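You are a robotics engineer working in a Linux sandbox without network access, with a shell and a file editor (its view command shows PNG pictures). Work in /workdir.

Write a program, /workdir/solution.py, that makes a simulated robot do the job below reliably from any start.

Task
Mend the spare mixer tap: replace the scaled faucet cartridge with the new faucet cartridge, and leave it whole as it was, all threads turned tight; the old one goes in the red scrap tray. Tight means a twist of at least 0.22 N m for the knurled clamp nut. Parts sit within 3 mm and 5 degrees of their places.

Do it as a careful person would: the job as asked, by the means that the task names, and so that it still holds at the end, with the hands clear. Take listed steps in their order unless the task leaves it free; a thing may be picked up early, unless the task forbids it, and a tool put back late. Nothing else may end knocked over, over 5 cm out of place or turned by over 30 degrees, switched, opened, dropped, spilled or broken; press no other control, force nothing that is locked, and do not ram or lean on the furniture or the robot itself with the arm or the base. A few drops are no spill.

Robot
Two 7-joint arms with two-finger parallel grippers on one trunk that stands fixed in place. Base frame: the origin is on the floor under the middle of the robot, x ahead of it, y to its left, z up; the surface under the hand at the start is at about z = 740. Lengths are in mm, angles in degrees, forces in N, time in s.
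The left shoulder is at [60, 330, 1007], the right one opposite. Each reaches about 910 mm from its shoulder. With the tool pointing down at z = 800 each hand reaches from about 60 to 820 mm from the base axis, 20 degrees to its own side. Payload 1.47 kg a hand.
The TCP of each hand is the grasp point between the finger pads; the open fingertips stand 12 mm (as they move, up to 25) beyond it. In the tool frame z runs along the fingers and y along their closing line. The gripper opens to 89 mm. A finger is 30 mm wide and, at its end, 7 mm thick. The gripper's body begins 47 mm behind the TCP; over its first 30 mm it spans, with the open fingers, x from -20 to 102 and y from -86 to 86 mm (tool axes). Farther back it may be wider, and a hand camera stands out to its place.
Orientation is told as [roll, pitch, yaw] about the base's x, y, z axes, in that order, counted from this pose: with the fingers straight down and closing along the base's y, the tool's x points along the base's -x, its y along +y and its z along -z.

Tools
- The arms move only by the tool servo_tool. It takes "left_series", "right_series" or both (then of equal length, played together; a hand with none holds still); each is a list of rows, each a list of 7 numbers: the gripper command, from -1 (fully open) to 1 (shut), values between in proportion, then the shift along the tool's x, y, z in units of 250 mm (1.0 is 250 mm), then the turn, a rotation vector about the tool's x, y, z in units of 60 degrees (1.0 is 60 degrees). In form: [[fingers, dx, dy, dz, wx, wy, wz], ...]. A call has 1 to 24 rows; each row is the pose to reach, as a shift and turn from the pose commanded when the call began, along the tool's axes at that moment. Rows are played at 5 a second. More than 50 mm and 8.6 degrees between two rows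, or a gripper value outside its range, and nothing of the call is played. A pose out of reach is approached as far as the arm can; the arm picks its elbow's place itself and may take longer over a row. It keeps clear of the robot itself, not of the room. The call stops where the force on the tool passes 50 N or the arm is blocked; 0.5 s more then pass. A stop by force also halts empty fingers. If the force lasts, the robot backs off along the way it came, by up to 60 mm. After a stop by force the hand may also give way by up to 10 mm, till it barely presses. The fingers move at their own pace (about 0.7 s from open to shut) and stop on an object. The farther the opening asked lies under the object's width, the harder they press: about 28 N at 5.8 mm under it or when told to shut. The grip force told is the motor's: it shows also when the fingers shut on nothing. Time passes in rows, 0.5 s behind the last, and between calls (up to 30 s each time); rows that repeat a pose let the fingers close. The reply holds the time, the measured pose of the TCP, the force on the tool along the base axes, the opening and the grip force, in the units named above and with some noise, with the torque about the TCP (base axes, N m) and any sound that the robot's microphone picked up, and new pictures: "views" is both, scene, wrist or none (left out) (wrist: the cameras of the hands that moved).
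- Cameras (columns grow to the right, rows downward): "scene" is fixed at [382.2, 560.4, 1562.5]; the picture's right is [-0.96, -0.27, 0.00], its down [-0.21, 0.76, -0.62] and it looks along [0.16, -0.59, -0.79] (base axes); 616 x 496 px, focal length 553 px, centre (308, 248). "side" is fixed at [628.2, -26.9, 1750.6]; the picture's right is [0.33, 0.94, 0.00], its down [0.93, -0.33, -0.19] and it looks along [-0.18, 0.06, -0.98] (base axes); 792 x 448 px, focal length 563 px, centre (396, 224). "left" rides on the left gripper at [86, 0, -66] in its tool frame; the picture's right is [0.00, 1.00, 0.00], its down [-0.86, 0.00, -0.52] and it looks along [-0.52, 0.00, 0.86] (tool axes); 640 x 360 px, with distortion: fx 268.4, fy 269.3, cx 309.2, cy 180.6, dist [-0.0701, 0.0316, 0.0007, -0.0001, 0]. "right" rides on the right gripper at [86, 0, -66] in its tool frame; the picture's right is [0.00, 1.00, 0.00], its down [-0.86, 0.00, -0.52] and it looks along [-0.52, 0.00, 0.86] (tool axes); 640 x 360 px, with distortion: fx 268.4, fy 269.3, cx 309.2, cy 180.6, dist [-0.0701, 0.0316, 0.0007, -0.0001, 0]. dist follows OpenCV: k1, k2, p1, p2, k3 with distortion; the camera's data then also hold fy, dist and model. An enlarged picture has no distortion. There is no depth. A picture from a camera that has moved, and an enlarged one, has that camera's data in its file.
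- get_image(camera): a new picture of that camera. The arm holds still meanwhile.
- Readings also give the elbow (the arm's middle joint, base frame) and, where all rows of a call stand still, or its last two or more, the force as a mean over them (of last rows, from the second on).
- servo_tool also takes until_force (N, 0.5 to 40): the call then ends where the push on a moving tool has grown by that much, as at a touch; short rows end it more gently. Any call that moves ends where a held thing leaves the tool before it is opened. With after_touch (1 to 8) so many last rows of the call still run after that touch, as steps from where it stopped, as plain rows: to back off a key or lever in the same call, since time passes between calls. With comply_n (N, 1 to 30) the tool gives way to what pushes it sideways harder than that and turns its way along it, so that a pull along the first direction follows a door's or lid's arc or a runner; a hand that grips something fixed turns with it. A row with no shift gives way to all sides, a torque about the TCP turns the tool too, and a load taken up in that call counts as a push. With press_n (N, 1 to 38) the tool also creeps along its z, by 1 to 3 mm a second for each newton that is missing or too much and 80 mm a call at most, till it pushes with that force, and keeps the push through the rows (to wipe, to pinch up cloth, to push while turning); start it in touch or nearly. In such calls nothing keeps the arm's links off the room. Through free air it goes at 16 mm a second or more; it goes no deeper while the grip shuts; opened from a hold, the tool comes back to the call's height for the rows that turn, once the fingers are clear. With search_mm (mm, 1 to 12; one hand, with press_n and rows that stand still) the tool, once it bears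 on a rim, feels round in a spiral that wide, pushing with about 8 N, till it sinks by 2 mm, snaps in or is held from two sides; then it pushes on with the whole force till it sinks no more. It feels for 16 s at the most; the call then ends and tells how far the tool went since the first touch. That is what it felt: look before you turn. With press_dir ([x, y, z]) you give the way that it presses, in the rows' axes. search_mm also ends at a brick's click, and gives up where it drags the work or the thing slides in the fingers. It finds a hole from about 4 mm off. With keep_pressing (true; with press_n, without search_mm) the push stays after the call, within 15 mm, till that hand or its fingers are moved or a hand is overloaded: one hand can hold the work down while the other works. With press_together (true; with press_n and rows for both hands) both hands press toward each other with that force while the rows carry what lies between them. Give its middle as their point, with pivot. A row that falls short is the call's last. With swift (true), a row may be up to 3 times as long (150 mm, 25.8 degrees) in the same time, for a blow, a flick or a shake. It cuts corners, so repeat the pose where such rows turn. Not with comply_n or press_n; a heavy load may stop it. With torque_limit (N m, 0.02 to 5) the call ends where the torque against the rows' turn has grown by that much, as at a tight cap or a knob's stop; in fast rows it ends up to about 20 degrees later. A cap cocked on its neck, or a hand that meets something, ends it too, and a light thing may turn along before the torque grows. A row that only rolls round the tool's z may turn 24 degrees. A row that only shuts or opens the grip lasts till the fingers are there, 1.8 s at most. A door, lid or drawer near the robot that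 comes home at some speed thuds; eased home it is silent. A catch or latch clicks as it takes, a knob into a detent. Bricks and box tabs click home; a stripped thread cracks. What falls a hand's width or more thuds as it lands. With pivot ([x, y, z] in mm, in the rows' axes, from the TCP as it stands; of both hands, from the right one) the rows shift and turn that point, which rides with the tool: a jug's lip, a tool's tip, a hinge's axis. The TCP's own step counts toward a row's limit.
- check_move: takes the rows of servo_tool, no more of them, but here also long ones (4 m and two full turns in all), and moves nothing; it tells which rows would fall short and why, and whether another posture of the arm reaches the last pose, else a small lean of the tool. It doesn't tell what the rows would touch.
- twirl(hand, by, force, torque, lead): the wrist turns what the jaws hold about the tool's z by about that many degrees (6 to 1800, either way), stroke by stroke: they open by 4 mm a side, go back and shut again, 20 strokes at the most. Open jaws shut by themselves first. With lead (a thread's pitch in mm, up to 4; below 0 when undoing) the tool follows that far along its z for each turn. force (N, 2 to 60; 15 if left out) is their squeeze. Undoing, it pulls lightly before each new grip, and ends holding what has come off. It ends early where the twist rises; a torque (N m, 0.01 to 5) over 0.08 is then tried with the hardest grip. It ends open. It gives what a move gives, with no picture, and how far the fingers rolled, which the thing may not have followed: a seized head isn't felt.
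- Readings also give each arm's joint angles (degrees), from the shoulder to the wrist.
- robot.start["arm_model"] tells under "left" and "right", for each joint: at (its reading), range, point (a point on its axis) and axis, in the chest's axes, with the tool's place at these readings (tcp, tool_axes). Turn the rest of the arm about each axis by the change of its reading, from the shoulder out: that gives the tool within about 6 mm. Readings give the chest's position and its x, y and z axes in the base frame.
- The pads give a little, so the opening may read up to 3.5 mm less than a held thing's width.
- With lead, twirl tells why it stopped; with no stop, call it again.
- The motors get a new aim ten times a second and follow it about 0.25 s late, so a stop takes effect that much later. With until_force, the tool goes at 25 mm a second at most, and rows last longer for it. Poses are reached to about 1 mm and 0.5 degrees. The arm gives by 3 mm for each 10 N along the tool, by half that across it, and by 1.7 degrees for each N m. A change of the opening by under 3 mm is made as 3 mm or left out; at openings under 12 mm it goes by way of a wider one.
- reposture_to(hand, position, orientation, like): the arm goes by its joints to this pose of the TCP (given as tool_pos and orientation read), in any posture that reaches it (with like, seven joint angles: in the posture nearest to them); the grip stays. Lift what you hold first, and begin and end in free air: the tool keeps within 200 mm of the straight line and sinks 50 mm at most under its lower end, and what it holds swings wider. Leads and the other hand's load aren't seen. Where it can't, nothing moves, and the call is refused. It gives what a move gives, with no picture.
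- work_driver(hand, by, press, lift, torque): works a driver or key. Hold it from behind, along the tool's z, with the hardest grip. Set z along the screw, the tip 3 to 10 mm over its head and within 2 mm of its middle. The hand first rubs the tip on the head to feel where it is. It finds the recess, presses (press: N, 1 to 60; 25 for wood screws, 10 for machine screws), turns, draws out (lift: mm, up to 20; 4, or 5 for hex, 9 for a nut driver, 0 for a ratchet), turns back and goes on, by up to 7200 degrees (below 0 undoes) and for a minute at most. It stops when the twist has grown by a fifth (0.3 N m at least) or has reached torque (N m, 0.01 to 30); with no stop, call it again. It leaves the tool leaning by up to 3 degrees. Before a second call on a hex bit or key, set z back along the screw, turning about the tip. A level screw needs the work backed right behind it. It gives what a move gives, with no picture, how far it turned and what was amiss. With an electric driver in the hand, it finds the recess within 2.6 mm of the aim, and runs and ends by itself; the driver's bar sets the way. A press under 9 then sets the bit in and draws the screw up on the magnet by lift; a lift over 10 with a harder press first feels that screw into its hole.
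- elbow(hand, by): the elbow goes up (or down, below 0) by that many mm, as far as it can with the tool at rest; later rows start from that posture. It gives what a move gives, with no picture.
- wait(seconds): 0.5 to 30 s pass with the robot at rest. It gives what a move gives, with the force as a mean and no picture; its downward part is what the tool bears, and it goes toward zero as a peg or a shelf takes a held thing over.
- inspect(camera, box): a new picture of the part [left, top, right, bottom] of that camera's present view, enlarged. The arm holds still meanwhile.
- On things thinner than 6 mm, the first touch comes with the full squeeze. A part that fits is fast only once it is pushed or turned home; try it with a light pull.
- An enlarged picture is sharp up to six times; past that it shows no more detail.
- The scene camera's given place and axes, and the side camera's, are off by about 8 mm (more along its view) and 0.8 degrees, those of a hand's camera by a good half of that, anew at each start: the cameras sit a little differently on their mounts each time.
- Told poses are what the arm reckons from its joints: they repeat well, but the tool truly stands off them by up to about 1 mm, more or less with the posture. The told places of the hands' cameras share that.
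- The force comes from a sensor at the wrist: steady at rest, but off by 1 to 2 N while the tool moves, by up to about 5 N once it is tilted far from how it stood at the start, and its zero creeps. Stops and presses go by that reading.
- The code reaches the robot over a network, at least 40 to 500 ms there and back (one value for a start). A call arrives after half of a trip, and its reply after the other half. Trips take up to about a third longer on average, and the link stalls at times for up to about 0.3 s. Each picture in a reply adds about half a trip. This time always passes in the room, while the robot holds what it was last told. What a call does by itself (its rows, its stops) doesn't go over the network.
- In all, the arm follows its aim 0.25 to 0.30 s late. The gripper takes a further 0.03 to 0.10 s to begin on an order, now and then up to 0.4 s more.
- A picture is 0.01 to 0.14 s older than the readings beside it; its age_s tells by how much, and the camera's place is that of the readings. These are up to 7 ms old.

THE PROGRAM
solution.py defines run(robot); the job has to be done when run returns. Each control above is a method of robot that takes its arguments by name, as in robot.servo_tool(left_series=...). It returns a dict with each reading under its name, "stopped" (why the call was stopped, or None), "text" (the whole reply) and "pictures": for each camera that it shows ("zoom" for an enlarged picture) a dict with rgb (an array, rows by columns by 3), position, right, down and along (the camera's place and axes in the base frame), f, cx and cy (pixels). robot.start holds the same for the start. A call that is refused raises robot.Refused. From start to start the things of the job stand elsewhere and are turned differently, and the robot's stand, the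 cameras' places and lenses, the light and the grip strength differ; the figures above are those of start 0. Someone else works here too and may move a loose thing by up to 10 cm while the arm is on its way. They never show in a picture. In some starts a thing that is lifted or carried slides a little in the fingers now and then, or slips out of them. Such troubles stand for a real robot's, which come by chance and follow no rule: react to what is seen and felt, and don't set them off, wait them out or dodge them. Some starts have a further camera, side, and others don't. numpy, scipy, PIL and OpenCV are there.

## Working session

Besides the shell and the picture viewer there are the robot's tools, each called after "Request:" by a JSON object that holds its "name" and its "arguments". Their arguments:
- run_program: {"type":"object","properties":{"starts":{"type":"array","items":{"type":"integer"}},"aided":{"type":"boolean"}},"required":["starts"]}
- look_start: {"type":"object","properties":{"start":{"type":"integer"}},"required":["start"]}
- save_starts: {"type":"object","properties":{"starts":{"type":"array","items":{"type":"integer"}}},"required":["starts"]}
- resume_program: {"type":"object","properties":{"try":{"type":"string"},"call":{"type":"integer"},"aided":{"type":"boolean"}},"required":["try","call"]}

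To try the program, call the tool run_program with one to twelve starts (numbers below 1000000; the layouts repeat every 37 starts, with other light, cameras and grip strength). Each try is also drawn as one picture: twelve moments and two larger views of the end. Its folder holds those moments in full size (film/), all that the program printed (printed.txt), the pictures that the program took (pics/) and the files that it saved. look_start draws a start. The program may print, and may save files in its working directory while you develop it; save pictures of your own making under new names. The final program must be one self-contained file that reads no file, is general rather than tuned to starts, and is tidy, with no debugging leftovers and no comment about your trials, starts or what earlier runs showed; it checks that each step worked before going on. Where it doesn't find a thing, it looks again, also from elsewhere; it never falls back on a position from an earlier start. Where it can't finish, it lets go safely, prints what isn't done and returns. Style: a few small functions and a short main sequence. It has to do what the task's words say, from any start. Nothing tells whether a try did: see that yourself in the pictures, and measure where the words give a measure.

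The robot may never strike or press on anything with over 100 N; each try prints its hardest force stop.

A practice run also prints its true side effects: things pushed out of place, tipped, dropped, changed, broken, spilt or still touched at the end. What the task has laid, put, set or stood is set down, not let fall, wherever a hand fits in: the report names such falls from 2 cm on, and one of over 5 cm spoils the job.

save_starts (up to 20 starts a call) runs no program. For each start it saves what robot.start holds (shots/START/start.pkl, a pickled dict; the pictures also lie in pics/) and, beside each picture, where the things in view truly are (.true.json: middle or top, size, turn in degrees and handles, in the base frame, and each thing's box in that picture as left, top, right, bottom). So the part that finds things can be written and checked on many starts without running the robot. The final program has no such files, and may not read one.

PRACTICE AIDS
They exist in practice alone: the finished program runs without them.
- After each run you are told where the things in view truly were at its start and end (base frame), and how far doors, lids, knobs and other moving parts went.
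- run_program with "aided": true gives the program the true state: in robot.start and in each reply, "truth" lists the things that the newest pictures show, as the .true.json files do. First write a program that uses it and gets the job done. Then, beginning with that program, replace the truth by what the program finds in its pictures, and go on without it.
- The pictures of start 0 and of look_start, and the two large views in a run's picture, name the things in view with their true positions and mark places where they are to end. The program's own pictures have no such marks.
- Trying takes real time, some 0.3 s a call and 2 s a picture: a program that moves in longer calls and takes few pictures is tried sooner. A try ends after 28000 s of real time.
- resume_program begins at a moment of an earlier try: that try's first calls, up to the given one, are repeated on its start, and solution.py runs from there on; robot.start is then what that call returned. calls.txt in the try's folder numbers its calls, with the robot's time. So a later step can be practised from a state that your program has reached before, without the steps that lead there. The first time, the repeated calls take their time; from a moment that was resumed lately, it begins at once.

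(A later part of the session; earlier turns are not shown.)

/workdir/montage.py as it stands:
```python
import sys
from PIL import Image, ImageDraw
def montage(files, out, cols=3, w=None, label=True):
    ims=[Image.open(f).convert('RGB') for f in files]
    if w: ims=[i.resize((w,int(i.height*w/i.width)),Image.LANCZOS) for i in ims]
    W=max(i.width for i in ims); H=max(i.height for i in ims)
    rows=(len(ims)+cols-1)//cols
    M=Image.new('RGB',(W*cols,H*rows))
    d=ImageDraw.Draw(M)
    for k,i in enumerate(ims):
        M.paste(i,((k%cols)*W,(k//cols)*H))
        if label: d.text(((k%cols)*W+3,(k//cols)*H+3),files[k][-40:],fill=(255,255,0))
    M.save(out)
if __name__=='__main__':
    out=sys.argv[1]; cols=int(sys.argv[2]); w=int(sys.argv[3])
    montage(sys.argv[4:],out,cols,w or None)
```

View /workdir/tmp/m.png

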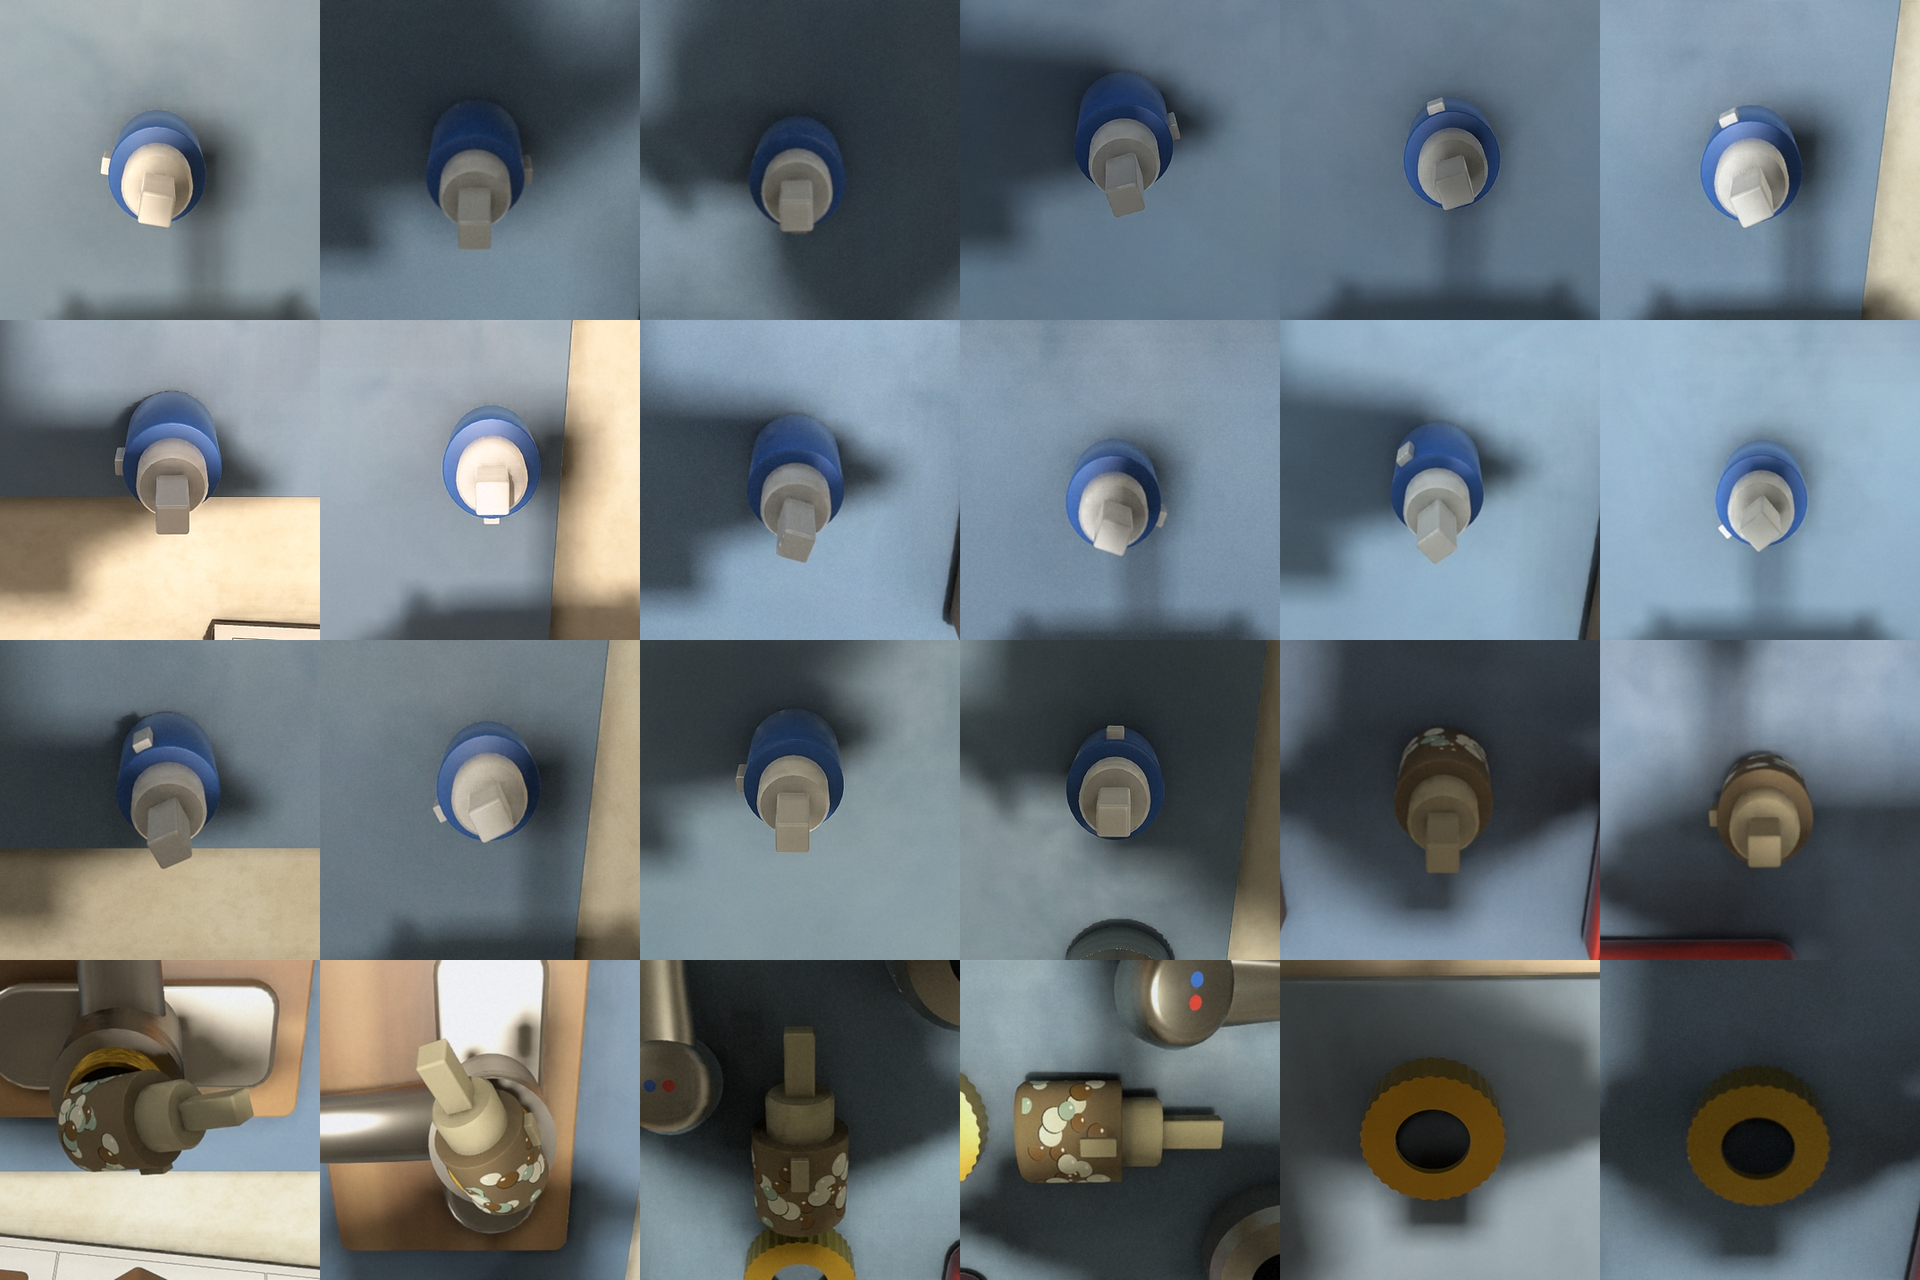

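```bash
cd /workdir && python3 -c "import mujoco; print(mujoco.__version__)" 2>&1; cat shots/0/pics/000_right.true.json | head -c 2500; echo; python3 - <<'E'
import json
L=json.load(open('runs/008_start2/log.json')); print(L[0]); print(L[1]['data'])
E
```

```text
3.10.0
{"time_s": 0.0, "things": [{"name": "new faucet cartridge", "centre": [450.0, -236.0, 784.0], "size": [35.0, 38.0, 72.0], "yaw": 171.0, "tilt": 0, "foot_top_z": [748.0, 820.0], "box": [243, 121, 267, 149]}, {"name": "faucet dome", "centre": [558.0, -20.0, 869.0], "size": [54.0, 54.0, 33.0], "yaw": -90.0, "tilt": 0, "foot_top_z": [852.0, 885.0], "box": [363, 199, 400, 234]}, {"name": "spare faucet lever", "centre": [524.0, -20.0, 906.0], "size": [35.0, 103.0, 31.0], "yaw": -90.0, "tilt": 0, "foot_top_z": [890.0, 921.0], "box": [374, 189, 407, 244]}, {"name": "scrap", "top": [568.0, 270.0, 752.0], "size": [104.0, 104.0], "yaw": -90.0}, {"name": "spare mixer tap", "centre": [523.0, -20.0, 807.0], "size": [190.0, 170.0, 118.0], "yaw": -90.0, "tilt": 0, "foot_top_z": [748.0, 866.0], "box": [321, 133, 429, 212]}, {"name": "faucet board", "centre": [498.0, -20.0, 744.0], "size": [780.0, 320.0, 8.0], "yaw": -90.0, "tilt": 0, "foot_top_z": [740.0, 748.0], "box": [148, 65, 617, 218]}]}
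{'name': 'p000_cal.png', 'tag': 'cal', 'side': 'right', 'cam': 'right', 'pos': [524.2, -154.1, 1010.6], 'ori': [0.0, 0.5, -0.1], 'gap': 88.8, 'truth': {'new': [[568.0, -290.0, 784.0], -109.0, 0], 'dome': [[608.0, -120.0, 869.0], -90.0, 0], 'lever': [[574.0, -120.0, 906.0], -90.0, 0], 'tray': [[618.0, 170.0, 752.0], -90.0, 0], 'tap': [[573.0, -120.0, 807.0], -90.0, 0]}, 'time': 5.1, 'data': {'position': [438.2, -153.7, 1076.0], 'right': [-0.0037, 1.0, -0.0006], 'down': [0.8594, 0.0035, 0.5114], 'along': [0.5114, 0.0014, -0.8594], 'f': 268.4, 'cx': 309.2, 'cy': 180.6, 'fy': 269.3, 'dist': [-0.0701, 0.0316, 0.0007, -0.0001, 0.0], 'model': 'radial', 'age_s': 0.033}}
{'position': [437.9, -153.6, 1075.9], 'right': [-0.0032, 1.0, 0.0004], 'down': [0.8589, 0.0026, 0.5122], 'along': [0.5122, 0.002, -0.8589], 'f': 1306.2, 'cx': 110.6, 'cy': -210.9, 'age_s': 0.034}
```

```bash
cd /workdir && ls runs/007_start3 | grep -i "fing\|cal"; python3 montage.py tmp/m.png 3 640 $(ls runs/007_start3/p*fing*) $(ls runs/007_start6/p*fing*) runs/008_start1/p008_lever_on.png runs/008_start1/p009_lever_on_z.png runs/008_start1/p003_cal_z.png runs/008_start1/p068_lever_mat_z.png  runs/008_start1/p070_lever_mat_z.png
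```

```text
calls.txt
p000_fing_z.png
p001_fing_z.png
p002_cal.png
p003_cal_z.png
p004_cal.png
p005_cal_z.png
p006_cal.png
p007_cal_z.png
p008_cal.png
p009_cal_z.png
p010_cal.png
p011_cal_z.png
p012_cal.png
p013_cal_z.pngTraceback (most recent call last):
  File "/workdir/montage.py", line 16, in <module>
    montage(sys.argv[4:],out,cols,w or None)
    ~~~~~~~^^^^^^^^^^^^^^^^^^^^^^^^^^^^^^^^^
  File "/workdir/montage.py", line 4, in montage
    ims=[Image.open(f).convert('RGB') for f in files]
         ~~~~~~~~~~^^^
    fp = builtins.open(filename, "rb")
FileNotFoundError: [Errno 2] No such file or directory: 'runs/008_start1/p070_lever_mat_z.png'
```

View /workdir/tmp/m.png

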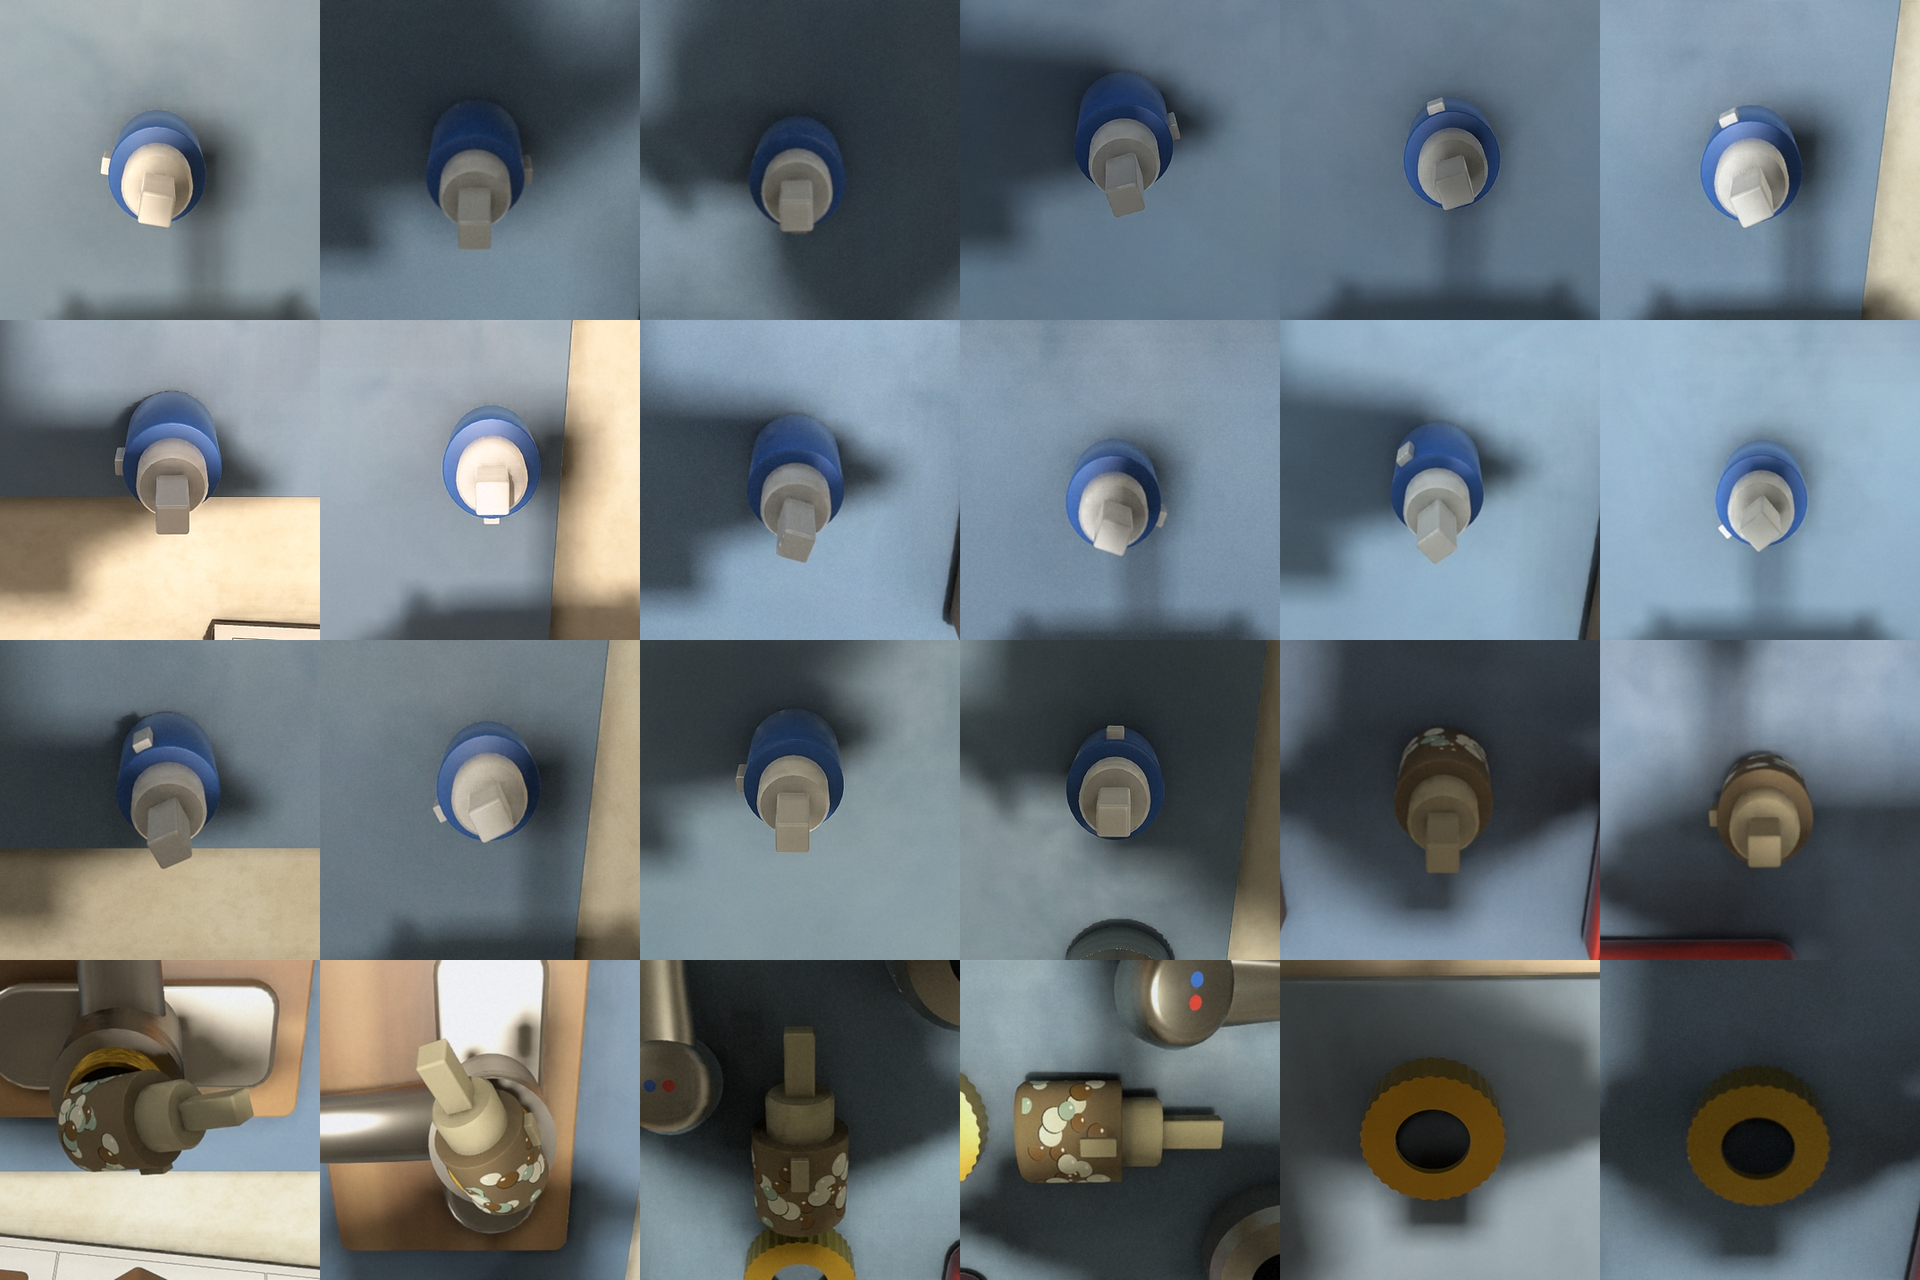

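```bash
cd /workdir && python3 montage.py tmp/m2.png 3 560 $(ls runs/007_start3/p*fing*) runs/008_start1/p009_lever_on_z.png runs/008_start1/p003_cal_z.png runs/008_start1/p068_lever_mat_z.png runs/008_start1/p011_lever_up_z.png && echo ok
```

```text
ok
```

View /workdir/tmp/m2.png

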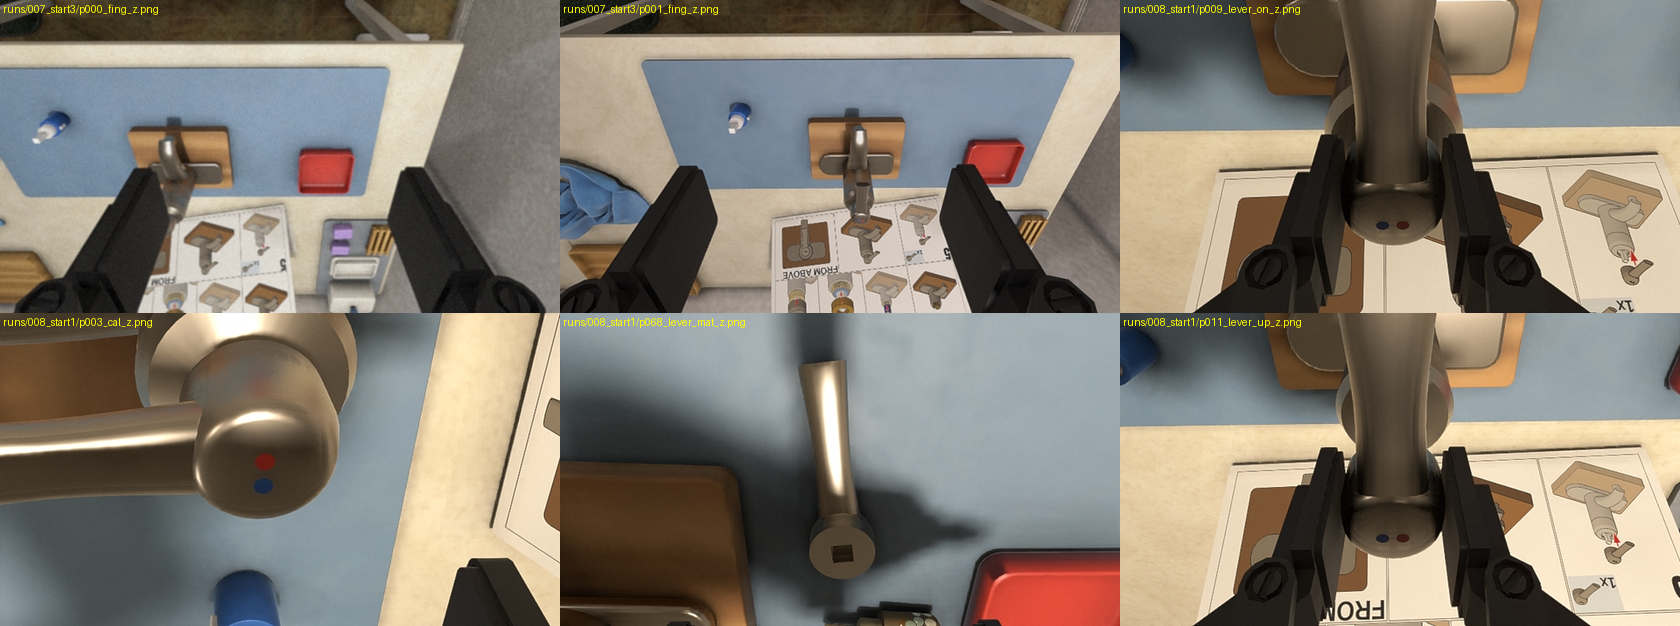

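```bash
mkdir -p /workdir/dev && cd /workdir && cat > dev/data.py <<'E'
import json, glob, pickle, os, numpy as np
from PIL import Image
from scipy.spatial.transform import Rotation as Rot
DOWN=np.diag([-1.,1,-1])
def runs(pat='00[78]'): return sorted(glob.glob(f'/workdir/runs/{pat}_start*'))
def startno(r): return int(r.split('start')[-1])
def log(r): return json.load(open(r+'/log.json'))
def pic(r,e):
    p={k:(np.array(v) if isinstance(v,list) else v) for k,v in e['data'].items()}
    p['rgb']=np.array(Image.open(r+'/'+e['name']).convert('RGB')); return p
def tool(e): return np.array(e['pos']), Rot.from_euler('xyz',e['ori'],degrees=True).as_matrix()@DOWN
def shot(n): return pickle.load(open(f'/workdir/shots/{n}/start.pkl','rb'))
def stool(s,side): return np.array(s[side+'_tool_pos']), Rot.from_euler('xyz',s[side+'_orientation'],degrees=True).as_matrix()@DOWN
def struth(n):
    T={}
    for c in ('scene','left','right'):
        for t in json.load(open(f'/workdir/shots/{n}/pics/000_{c}.true.json'))['things']: T[t['name']]=t
    return T
E
cat > dev/fing.py <<'E'
import sys; sys.path.insert(0,'/workdir/dev')
from data import *
import cv2, itertools
class View:
    def __init__(s,p,shift=0):
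        K=np.array([[p['f'],0,p['cx']],[0,p.get('fy',p['f']),p['cy']],[0,0,1]])
        s.rgb=cv2.undistort(p['rgb'],K,np.array(p['dist'])) if 'dist' in p else p['rgb']
        s.origin=np.array(p['position'])+shift; s.P=K@np.array([p['right'],p['down'],p['along']])
    def project(s,X):
        q=(np.asarray(X)-s.origin)@s.P.T; return q[...,:2]/q[...,2:]
    def ground(s,u,z):
        d=np.linalg.solve(s.P,[u[0],u[1],1]); return s.origin+d*(z-s.origin[2])/d[2]
def box(x,y,z): return np.array(list(itertools.product(x,y,z)),float)
if __name__=='__main__':
    tiles=[]
    for n in range(6):
        s=shot(n); side='right'; v=View(s['pictures'][side]); p,R=stool(s,side)
        im=cv2.resize(v.rgb[200:360,130:490],None,fx=2.5,fy=2.5,interpolation=cv2.INTER_CUBIC)
        im=(255*(im/255.)**0.6).astype(np.uint8)
        for sg in(-1,1):
            q=(v.project(box((-15,15),(sg*44.5,sg*51.5),(-15,12))@R.T+p)-[130,200]+.5)*2.5-.5
            cv2.polylines(im,[cv2.convexHull(q.astype(np.int32))],True,(255,0,255),1)
        tiles.append(im)
    Image.fromarray(np.vstack([np.hstack(tiles[i:i+2]) for i in(0,2,4)])).save('/workdir/tmp/m.png')
E
python3 dev/fing.py
```

```text
(no output)
```

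View /workdir/tmp/m.png

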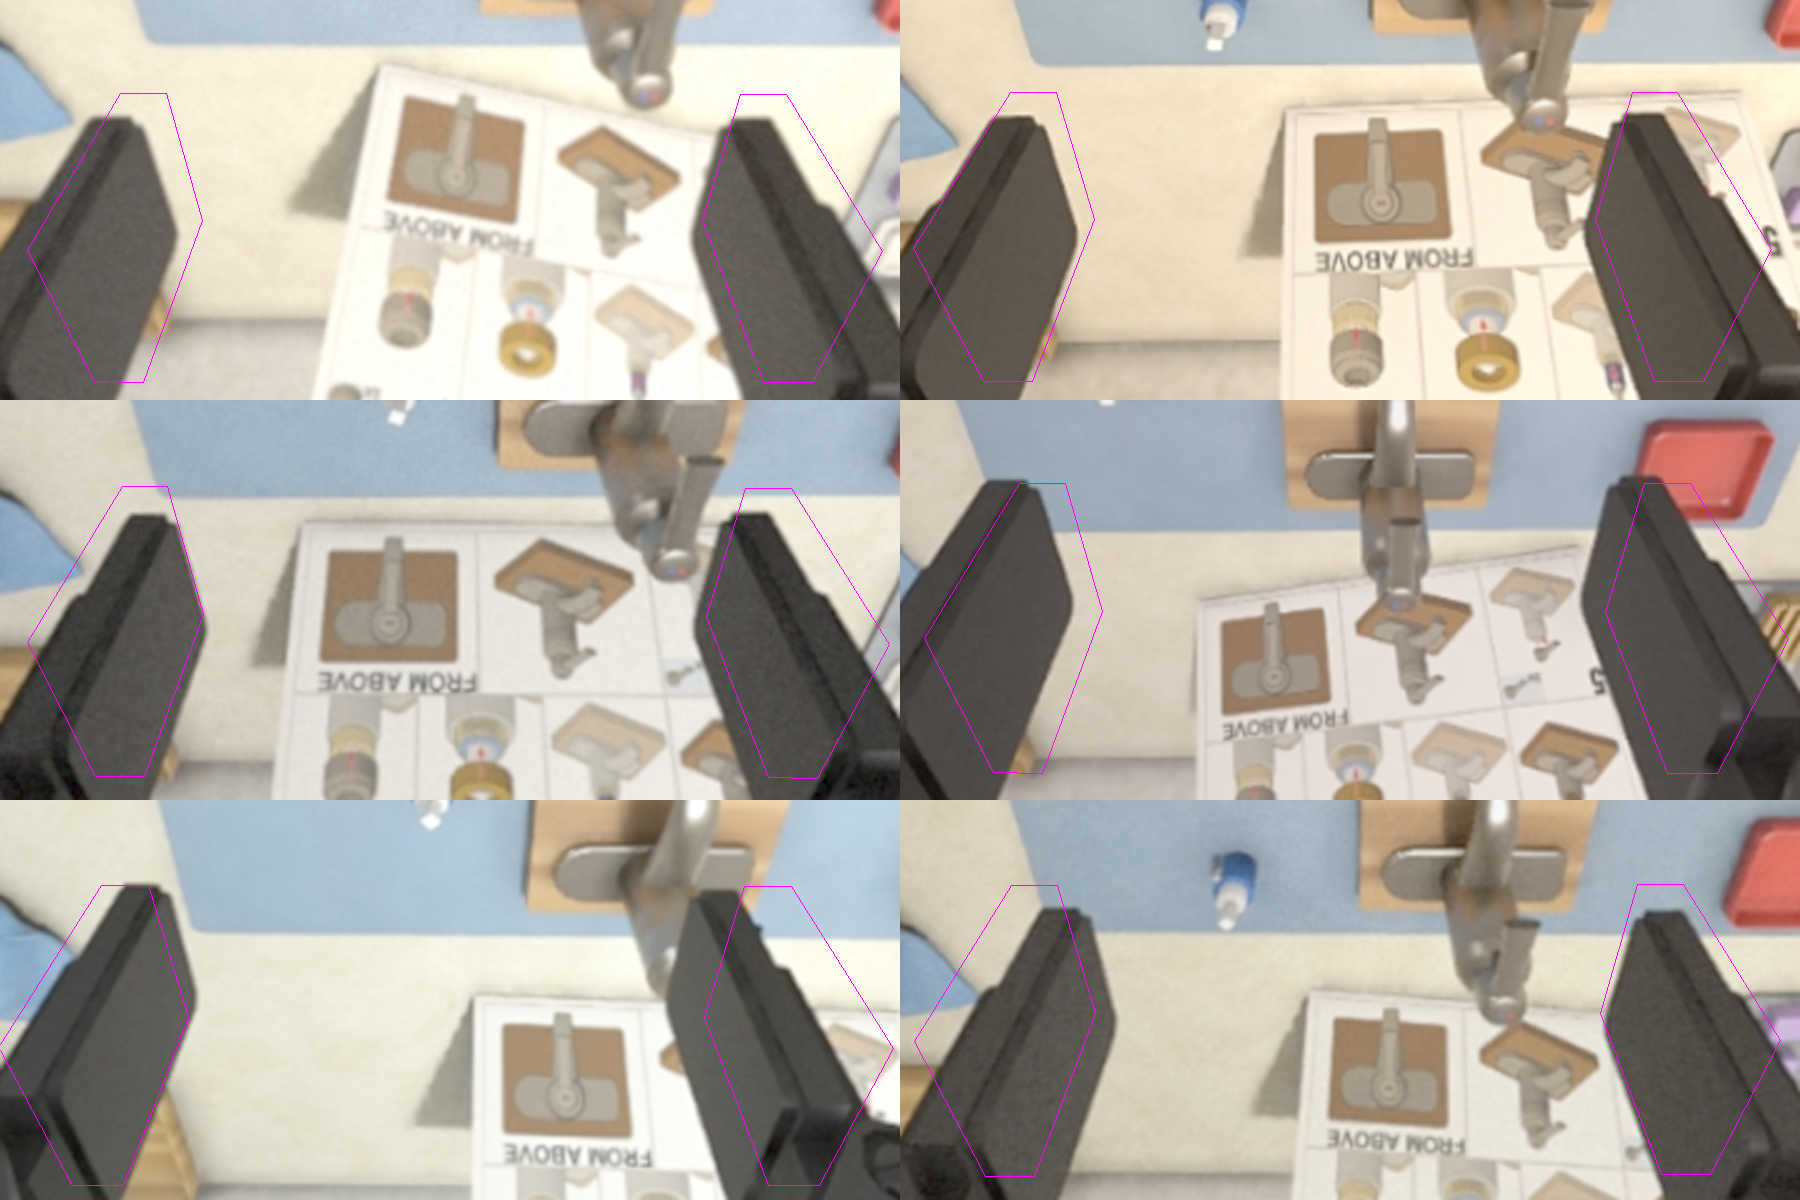

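```bash
cd /workdir && cat > dev/fing2.py <<'E'
from fing import *
import time
def paint(view,pieces,maps):
    polys=[view.project(p) for _,p in pieces]
    allp=np.vstack(polys); H,W=view.rgb.shape[:2]
    x0,y0=np.clip(np.floor(allp.min(0)).astype(int),0,[W,H]); x1,y1=np.clip(np.ceil(allp.max(0)).astype(int)+1,0,[W,H])
    if x1<=x0 or y1<=y0: return 0.
    out=np.zeros((y1-y0,x1-x0),np.float32)
    for (k,_),q in zip(pieces,polys):
        m=np.zeros(out.shape,np.uint8)
        cv2.fillConvexPoly(m,cv2.convexHull(np.round((q-[x0,y0])*16).astype(np.int32)),1,cv2.LINE_8,4)
        np.copyto(out,maps[k][y0:y1,x0:x1],where=m>0)
    return float(out.sum())
def climb(f,x,steps,rounds=5):
    x=np.array(x,float); best=f(x); steps=np.array(steps,float)
    dirs=[np.array(d) for d in itertools.product((-1,0,1),repeat=len(x)) if 0<np.abs(d).sum()<=2]
    for _ in range(rounds):
        moved=True
        while moved:
            moved=False
            for d in dirs:
                s=f(x+d*steps)
                if s>best: best,x,moved=s,x+d*steps,True
        steps=steps/2
    return x,best
def calib(pic,p,R,gap=88.9):
    v=View(pic); K=2
    g=cv2.resize(v.rgb.max(2),None,fx=K,fy=K,interpolation=cv2.INTER_CUBIC).astype(np.float32)
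    v.P=np.array([[K,0,(K-1)/2],[0,K,(K-1)/2],[0,0,1]])@v.P; v.rgb=g
    lev=np.percentile(g[int(.8*len(g)):],15); hi=np.percentile(g,60)
    dark=np.clip(1-2*(g-lev)/(0.8*(hi-lev)),-1,1)
    maps={'dark':dark,'light':-dark}
    def score(d,m):
        t=0
        for sg in(-1,1):
            ring=box((-15-m,15+m),(sg*(gap/2-m),sg*(gap/2+7+m)),(-2,12+m)); tip=box((-15,15),(sg*gap/2,sg*(gap/2+7)),(-2,12))
            t+=paint(v,[('light',(ring-d)@R.T+p),('dark',(tip-d)@R.T+p)],maps)
        return t
    d,_=climb(lambda d:score(d,3),[0,0,0],[4,4,4],3)
    d,s=climb(lambda d:score(d,1.5),d,[1,1,1],4)
    return d,s
def dots(v,X):
    c=v.project(X); f=v.rgb.astype(float)+10; scale=np.linalg.norm(v.project(np.array(X)+[0,1,0])-c)
    yy,xx=np.mgrid[:f.shape[0],:f.shape[1]]; near=np.hypot(xx-c[0],yy-c[1])<9*scale
    if near.sum()<50: return None
    l=np.log(f); red=l[...,0]-l[...,1]; blue=l[...,2]-l[...,0]; out=[]
    for m in(red,blue):
        m=cv2.GaussianBlur(m,(0,0),1); m=m-np.median(m[near]); w=(m>0.5*m[near].max())&near
        out.append([xx[w].mean(),yy[w].mean()])
    return np.array(out)
if __name__=='__main__':
    cal={}; t=time.time()
    for n in range(20):
        s=shot(n)
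        for side in('left','right'):
            cal[n,side]=calib(s['pictures'][side],*stool(s,side))[0]
    print('time',(time.time()-t)/40); A=np.array(list(cal.values())); print('mean',A.mean(0),'sd',A.std(0),np.abs(A).max(0))
    pickle.dump(cal,open('/workdir/dev/cal.pkl','wb'))
    for r in runs('008'):
        line=[]
        for e in log(r):
            if e['tag'] not in('cal_z','lever_on_z'): continue
            p,R=tool(e); d=cal[startno(r),e['side']]; v=View(pic(r,e),R@d); X=[*e['truth']['dome'][0][:2],921]
            u=dots(v,X)
            if u is None: continue
            g=np.array([v.ground(k,921) for k in u]); err=R.T@(g.mean(0)-X)
            line.append(f'({err[0]:5.1f},{err[1]:5.1f})')
        print(startno(r),e['side'][0],np.round(d,1),*line, np.round(np.linalg.norm(g[0]-g[1]),1))
E
cd dev && python3 fing2.py
```

```text
time 0.07883602976799012
mean [-0.15625   0.93125   1.596875] sd [4.37631677 2.42817929 4.82413265] [11.25  6.75 15.25]
1 r [2.1 2.4 2.6] (  5.6, -1.5) (  4.0, -2.5) (  1.9, -1.1) (  5.5, -0.0) (  8.6,  0.4) 5.3
10 l [5.8 1.  2. ] (  5.5,  1.6) (  2.8,  1.4) (  2.0, -1.4) (  6.2,  0.4) (  7.6,  0.8) 7.6
11 r [-3.6 -3.6 -3.2] (  4.3, -2.2) (  1.1, -1.5) (  0.8,  1.6) (  3.8, -0.8) (  6.7, -0.8) 5.5
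12 r [-1.5  3.6  9. ] (  4.6, -1.1) (  1.9, -0.7) (  2.1,  1.3) (  5.2,  0.3) (  7.5, -1.2) 3.8
14 r [ 1.   1.  -2.2] (  6.7, -1.8) (  5.0, -1.5) (  4.0, -1.3) (  5.2, -0.2) (  7.8, -0.1) 5.3
18 r [-3.2 -3.  -0.5] (  4.3, -0.8) (  3.7,  0.7) (  5.4, -0.4) (  2.5, -0.9) (  4.0, -0.9) 5.5
2 r [ 6.4  1.  -0.6] (  6.7, -1.2) (  3.6,  0.2) (  4.2,  2.5) (  5.9,  0.1) (  9.4,  0.3) 5.3
4 r [ 8.2  3.  -8.8] (  5.0, -0.8) (  5.2,  0.6) (  6.7,  0.7) (  5.3,  0.4) (  8.2,  0.4) 5.3
6 l [-4.9  3.9 -0.5] (  6.9,  2.3) (  2.7,  3.2) (  1.5,  1.4) (  5.3,  0.9) (  8.1,  1.0) 5.3
7 l [-2.1  6.8 11.6] (  5.0, -0.7) (  5.6, -0.0) (  4.9, -1.5) (  4.3,  1.1) (  7.8,  1.5) 5.3
8 r [-2.8  4.4  6.4] (  7.2, -2.7) (  3.1,  0.3) (  2.5,  2.3) (  6.8,  0.2) ( 10.5,  0.7) 5.2
9 r [-9.1  0.4  9.6] (  7.0, -1.3) (  2.6, -1.5) (  1.9,  1.6) (  5.7, -0.5) (  8.9, -0.5) 5.2
```

```bash
cd /workdir/dev && cat > t1.py <<'E'
from fing2 import *
cal=pickle.load(open('cal.pkl','rb')); tiles=[]
for n,side in ((1,'right'),(18,'right'),(8,'right'),(4,'right'),(12,'right'),(7,'left')):
    s=shot(n); p,R=stool(s,side); c=s['pictures'][side]
    print(n,np.round(R.T@(np.array(c['position'])-p),1),np.round(R.T@c['along'],3),c['f'],c['cx'],c['cy'],c['dist'])
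    v=View(c,R@cal[n,side])
    im=cv2.resize(v.rgb[210:330,130:490],None,fx=2.5,fy=2.5,interpolation=cv2.INTER_CUBIC)
    im=(255*(im/255.)**0.6).astype(np.uint8)
    for sg in(-1,1):
        q=(v.project(box((-15,15),(sg*44.5,sg*51.5),(-2,12))@R.T+p)-[130,210]+.5)*2.5-.5
        cv2.polylines(im,[cv2.convexHull(q.astype(np.int32))],True,(255,0,255),1)
    tiles.append(im)
Image.fromarray(np.vstack([np.hstack(tiles[i:i+2]) for i in(0,2,4)])).save('/workdir/tmp/m.png')
E
python3 t1.py
```

```text
1 [ 87.    0.7 -65.7] [-0.516  0.     0.857] 268.4 309.2 180.6 [-0.0701  0.0316  0.0007 -0.0001  0.    ]
18 [ 85.5   0.7 -65.6] [-0.515  0.001  0.857] 268.4 309.2 180.6 [-0.0701  0.0316  0.0007 -0.0001  0.    ]
8 [ 87.1  -1.4 -65.7] [-0.517 -0.     0.856] 268.4 309.2 180.6 [-0.0701  0.0316  0.0007 -0.0001  0.    ]
4 [ 83.9   0.2 -63.4] [-0.518  0.001  0.856] 268.4 309.2 180.6 [-0.0701  0.0316  0.0007 -0.0001  0.    ]
12 [ 87.5  -0.4 -65.5] [-0.52   0.002  0.854] 268.4 309.2 180.6 [-0.0701  0.0316  0.0007 -0.0001  0.    ]
7 [ 85.2   0.2 -66.6] [-0.516 -0.002  0.857] 268.4 309.2 180.6 [-0.0701  0.0316  0.0007 -0.0001  0.    ]
```

View /workdir/tmp/m.png

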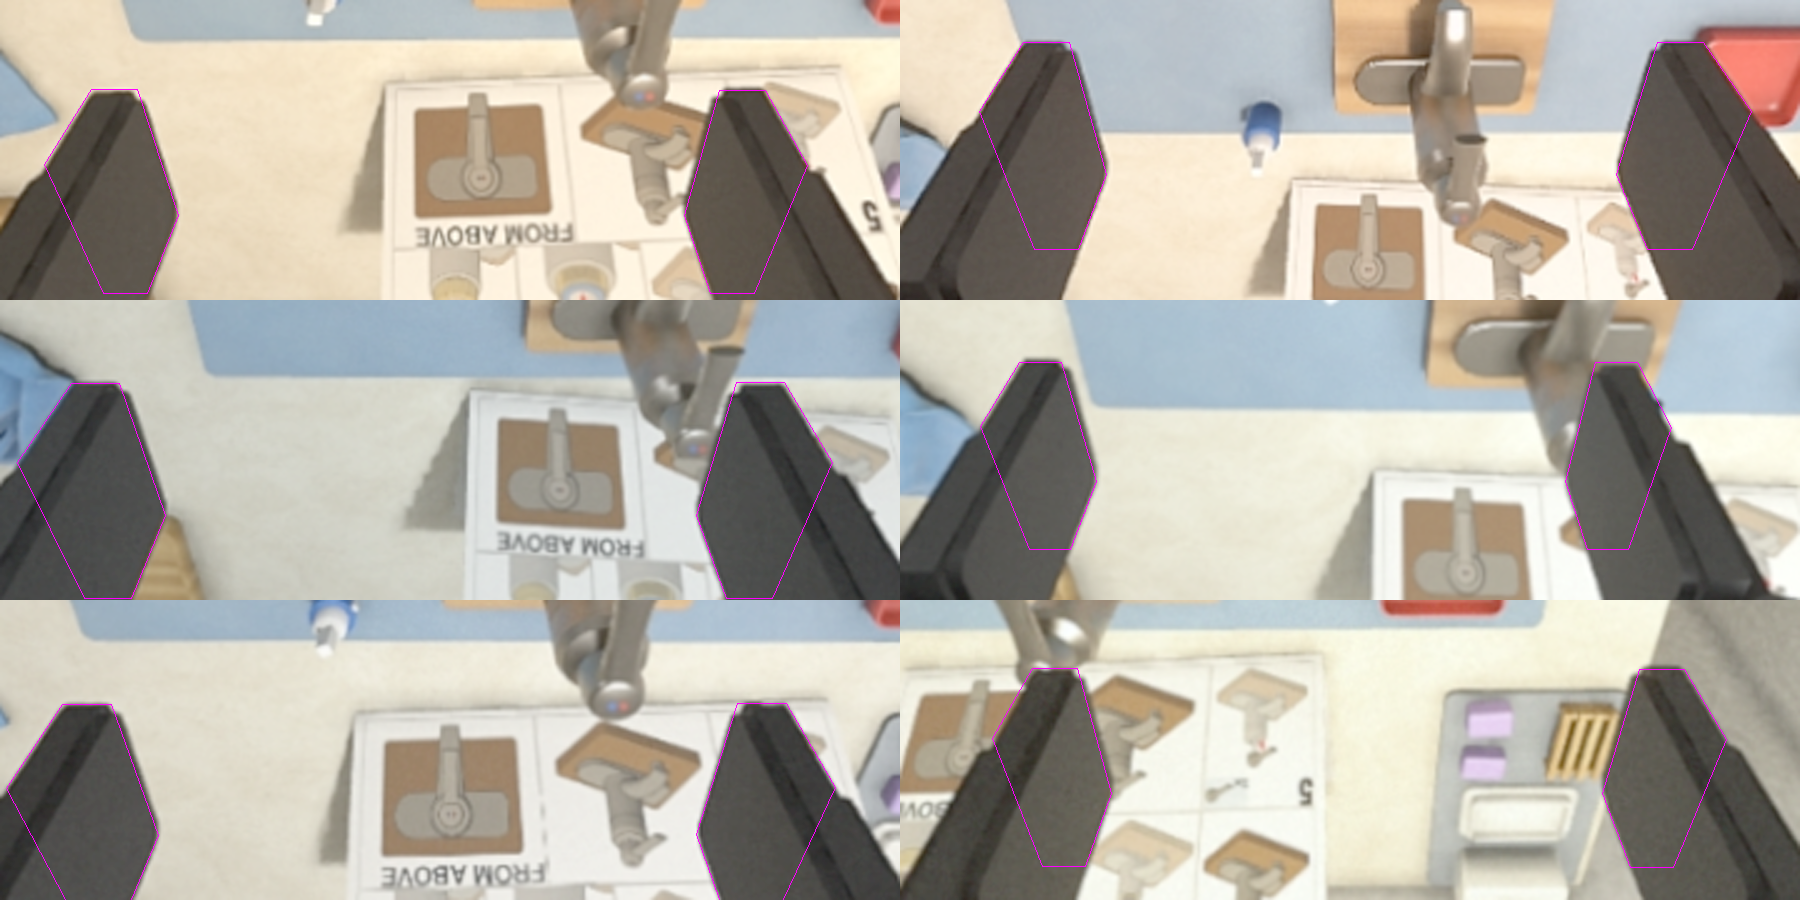

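```bash
cd /workdir/dev && cat > t2.py <<'E'
from fing2 import *
cal=pickle.load(open('cal.pkl','rb')); tiles=[]
for r in runs('008'):
    obs=[]
    for e in log(r):
        if e['tag'] not in('cal_z','lever_on_z'): continue
        p,R=tool(e); d=cal[startno(r),e['side']]; v=View(pic(r,e),R@d); X=[*e['truth']['dome'][0][:2],916]
        u=dots(v,X)
        if u is None: continue
        obs.append((v,u.mean(0),R,X,p))
        if startno(r) in(18,4,8):
            im=v.rgb.copy()
            for k in u: cv2.circle(im,(int(k[0]),int(k[1])),4,(0,255,0),1)
            c=v.project(X); cv2.circle(im,(int(c[0]),int(c[1])),4,(255,0,255),-1)
            tiles.append(cv2.resize(im,(384,216),interpolation=cv2.INTER_AREA))
    A=np.zeros((3,3)); b=np.zeros(3)
    for v,u,R,X,p in obs:
        n=np.linalg.solve(v.P,[*u,1]); n/=np.linalg.norm(n); M=np.eye(3)-np.outer(n,n); A+=M; b+=M@v.origin
    P=np.linalg.solve(A,b)
    print(startno(r),np.round(P-X,1),*[np.round((R.T@(v.ground(u,P[2])-P))[:2],1) for v,u,R,X,p in obs])
Image.fromarray(np.vstack([np.hstack(tiles[i:i+5]) for i in(0,5,10)])).save('/workdir/tmp/m.png')
E
python3 t2.py
```

```text
1 [-1.3  0.2  0.3] [-0.9 -1. ] [ 0.3 -0.5] [ 0.1 -1.3] [-0.4 -0.4] [0.9 0. ]
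10 [-1.   0.6  0.4] [-0.5 -0.3] [-0.1 -0.4] [-0.2 -0.5] [ 0.6 -0.4] [0.3 0. ]
11 [-1.  -1.1  1.4] [-0.4 -0.5] [-0.2  0.3] [-0.2  0.5] [-0.4  0.5] [1.2 0.6]
12 [-0.7 -0.3  0.5] [-1.2 -0. ] [-0.1  0. ] [-0.2  0.6] [-0.1  0.5] [1.6 0.4]
14 [-0.   0.3 -1.3] [ 0.2 -0.8] [ 0.5 -0.6] [ 0.2 -1.6] [-0.6 -0.6] [-0.2 -0.6]
18 [ 2.1 -0.2 -0.4] [0.7 0.2] [ 0.2 -0.2] [ 0.2 -0.6] [-0.3 -0.5] [-0.7 -0.5]
2 [ 0.4 -0.5 -1.3] [0.2 0.6] [-0.8  0.9] [-0.3  1.6] [0.1 0.7] [1.  0.8]
4 [ 1.8  0.2 -2.4] [-1.   0.5] [-0.  -0.2] [0.2 0.3] [0.3 0.1] [ 0.6 -0.2]
6 [-1.8  0.1 -0.1] [0.  0.8] [0.2 0.9] [0.3 1.8] [-0.9  0.5] [0.1 0.6]
7 [ 1.1  1.1 -0.6] [-0.2 -0.9] [ 0.7 -0.4] [ 0.  -1.2] [-0.4 -0.4] [ 0.1 -0.3]
8 [-0.2 -0.8 -1.6] [ 0.2 -0.3] [-0.8  1.5] [-1.   1.3] [0.3 0.9] [1.2 1.1]
9 [-1.  -0.7 -0.3] [0.2 0.3] [-0.4  0.4] [-0.2  0.6] [-0.2  0.3] [0.7 0.2]
```

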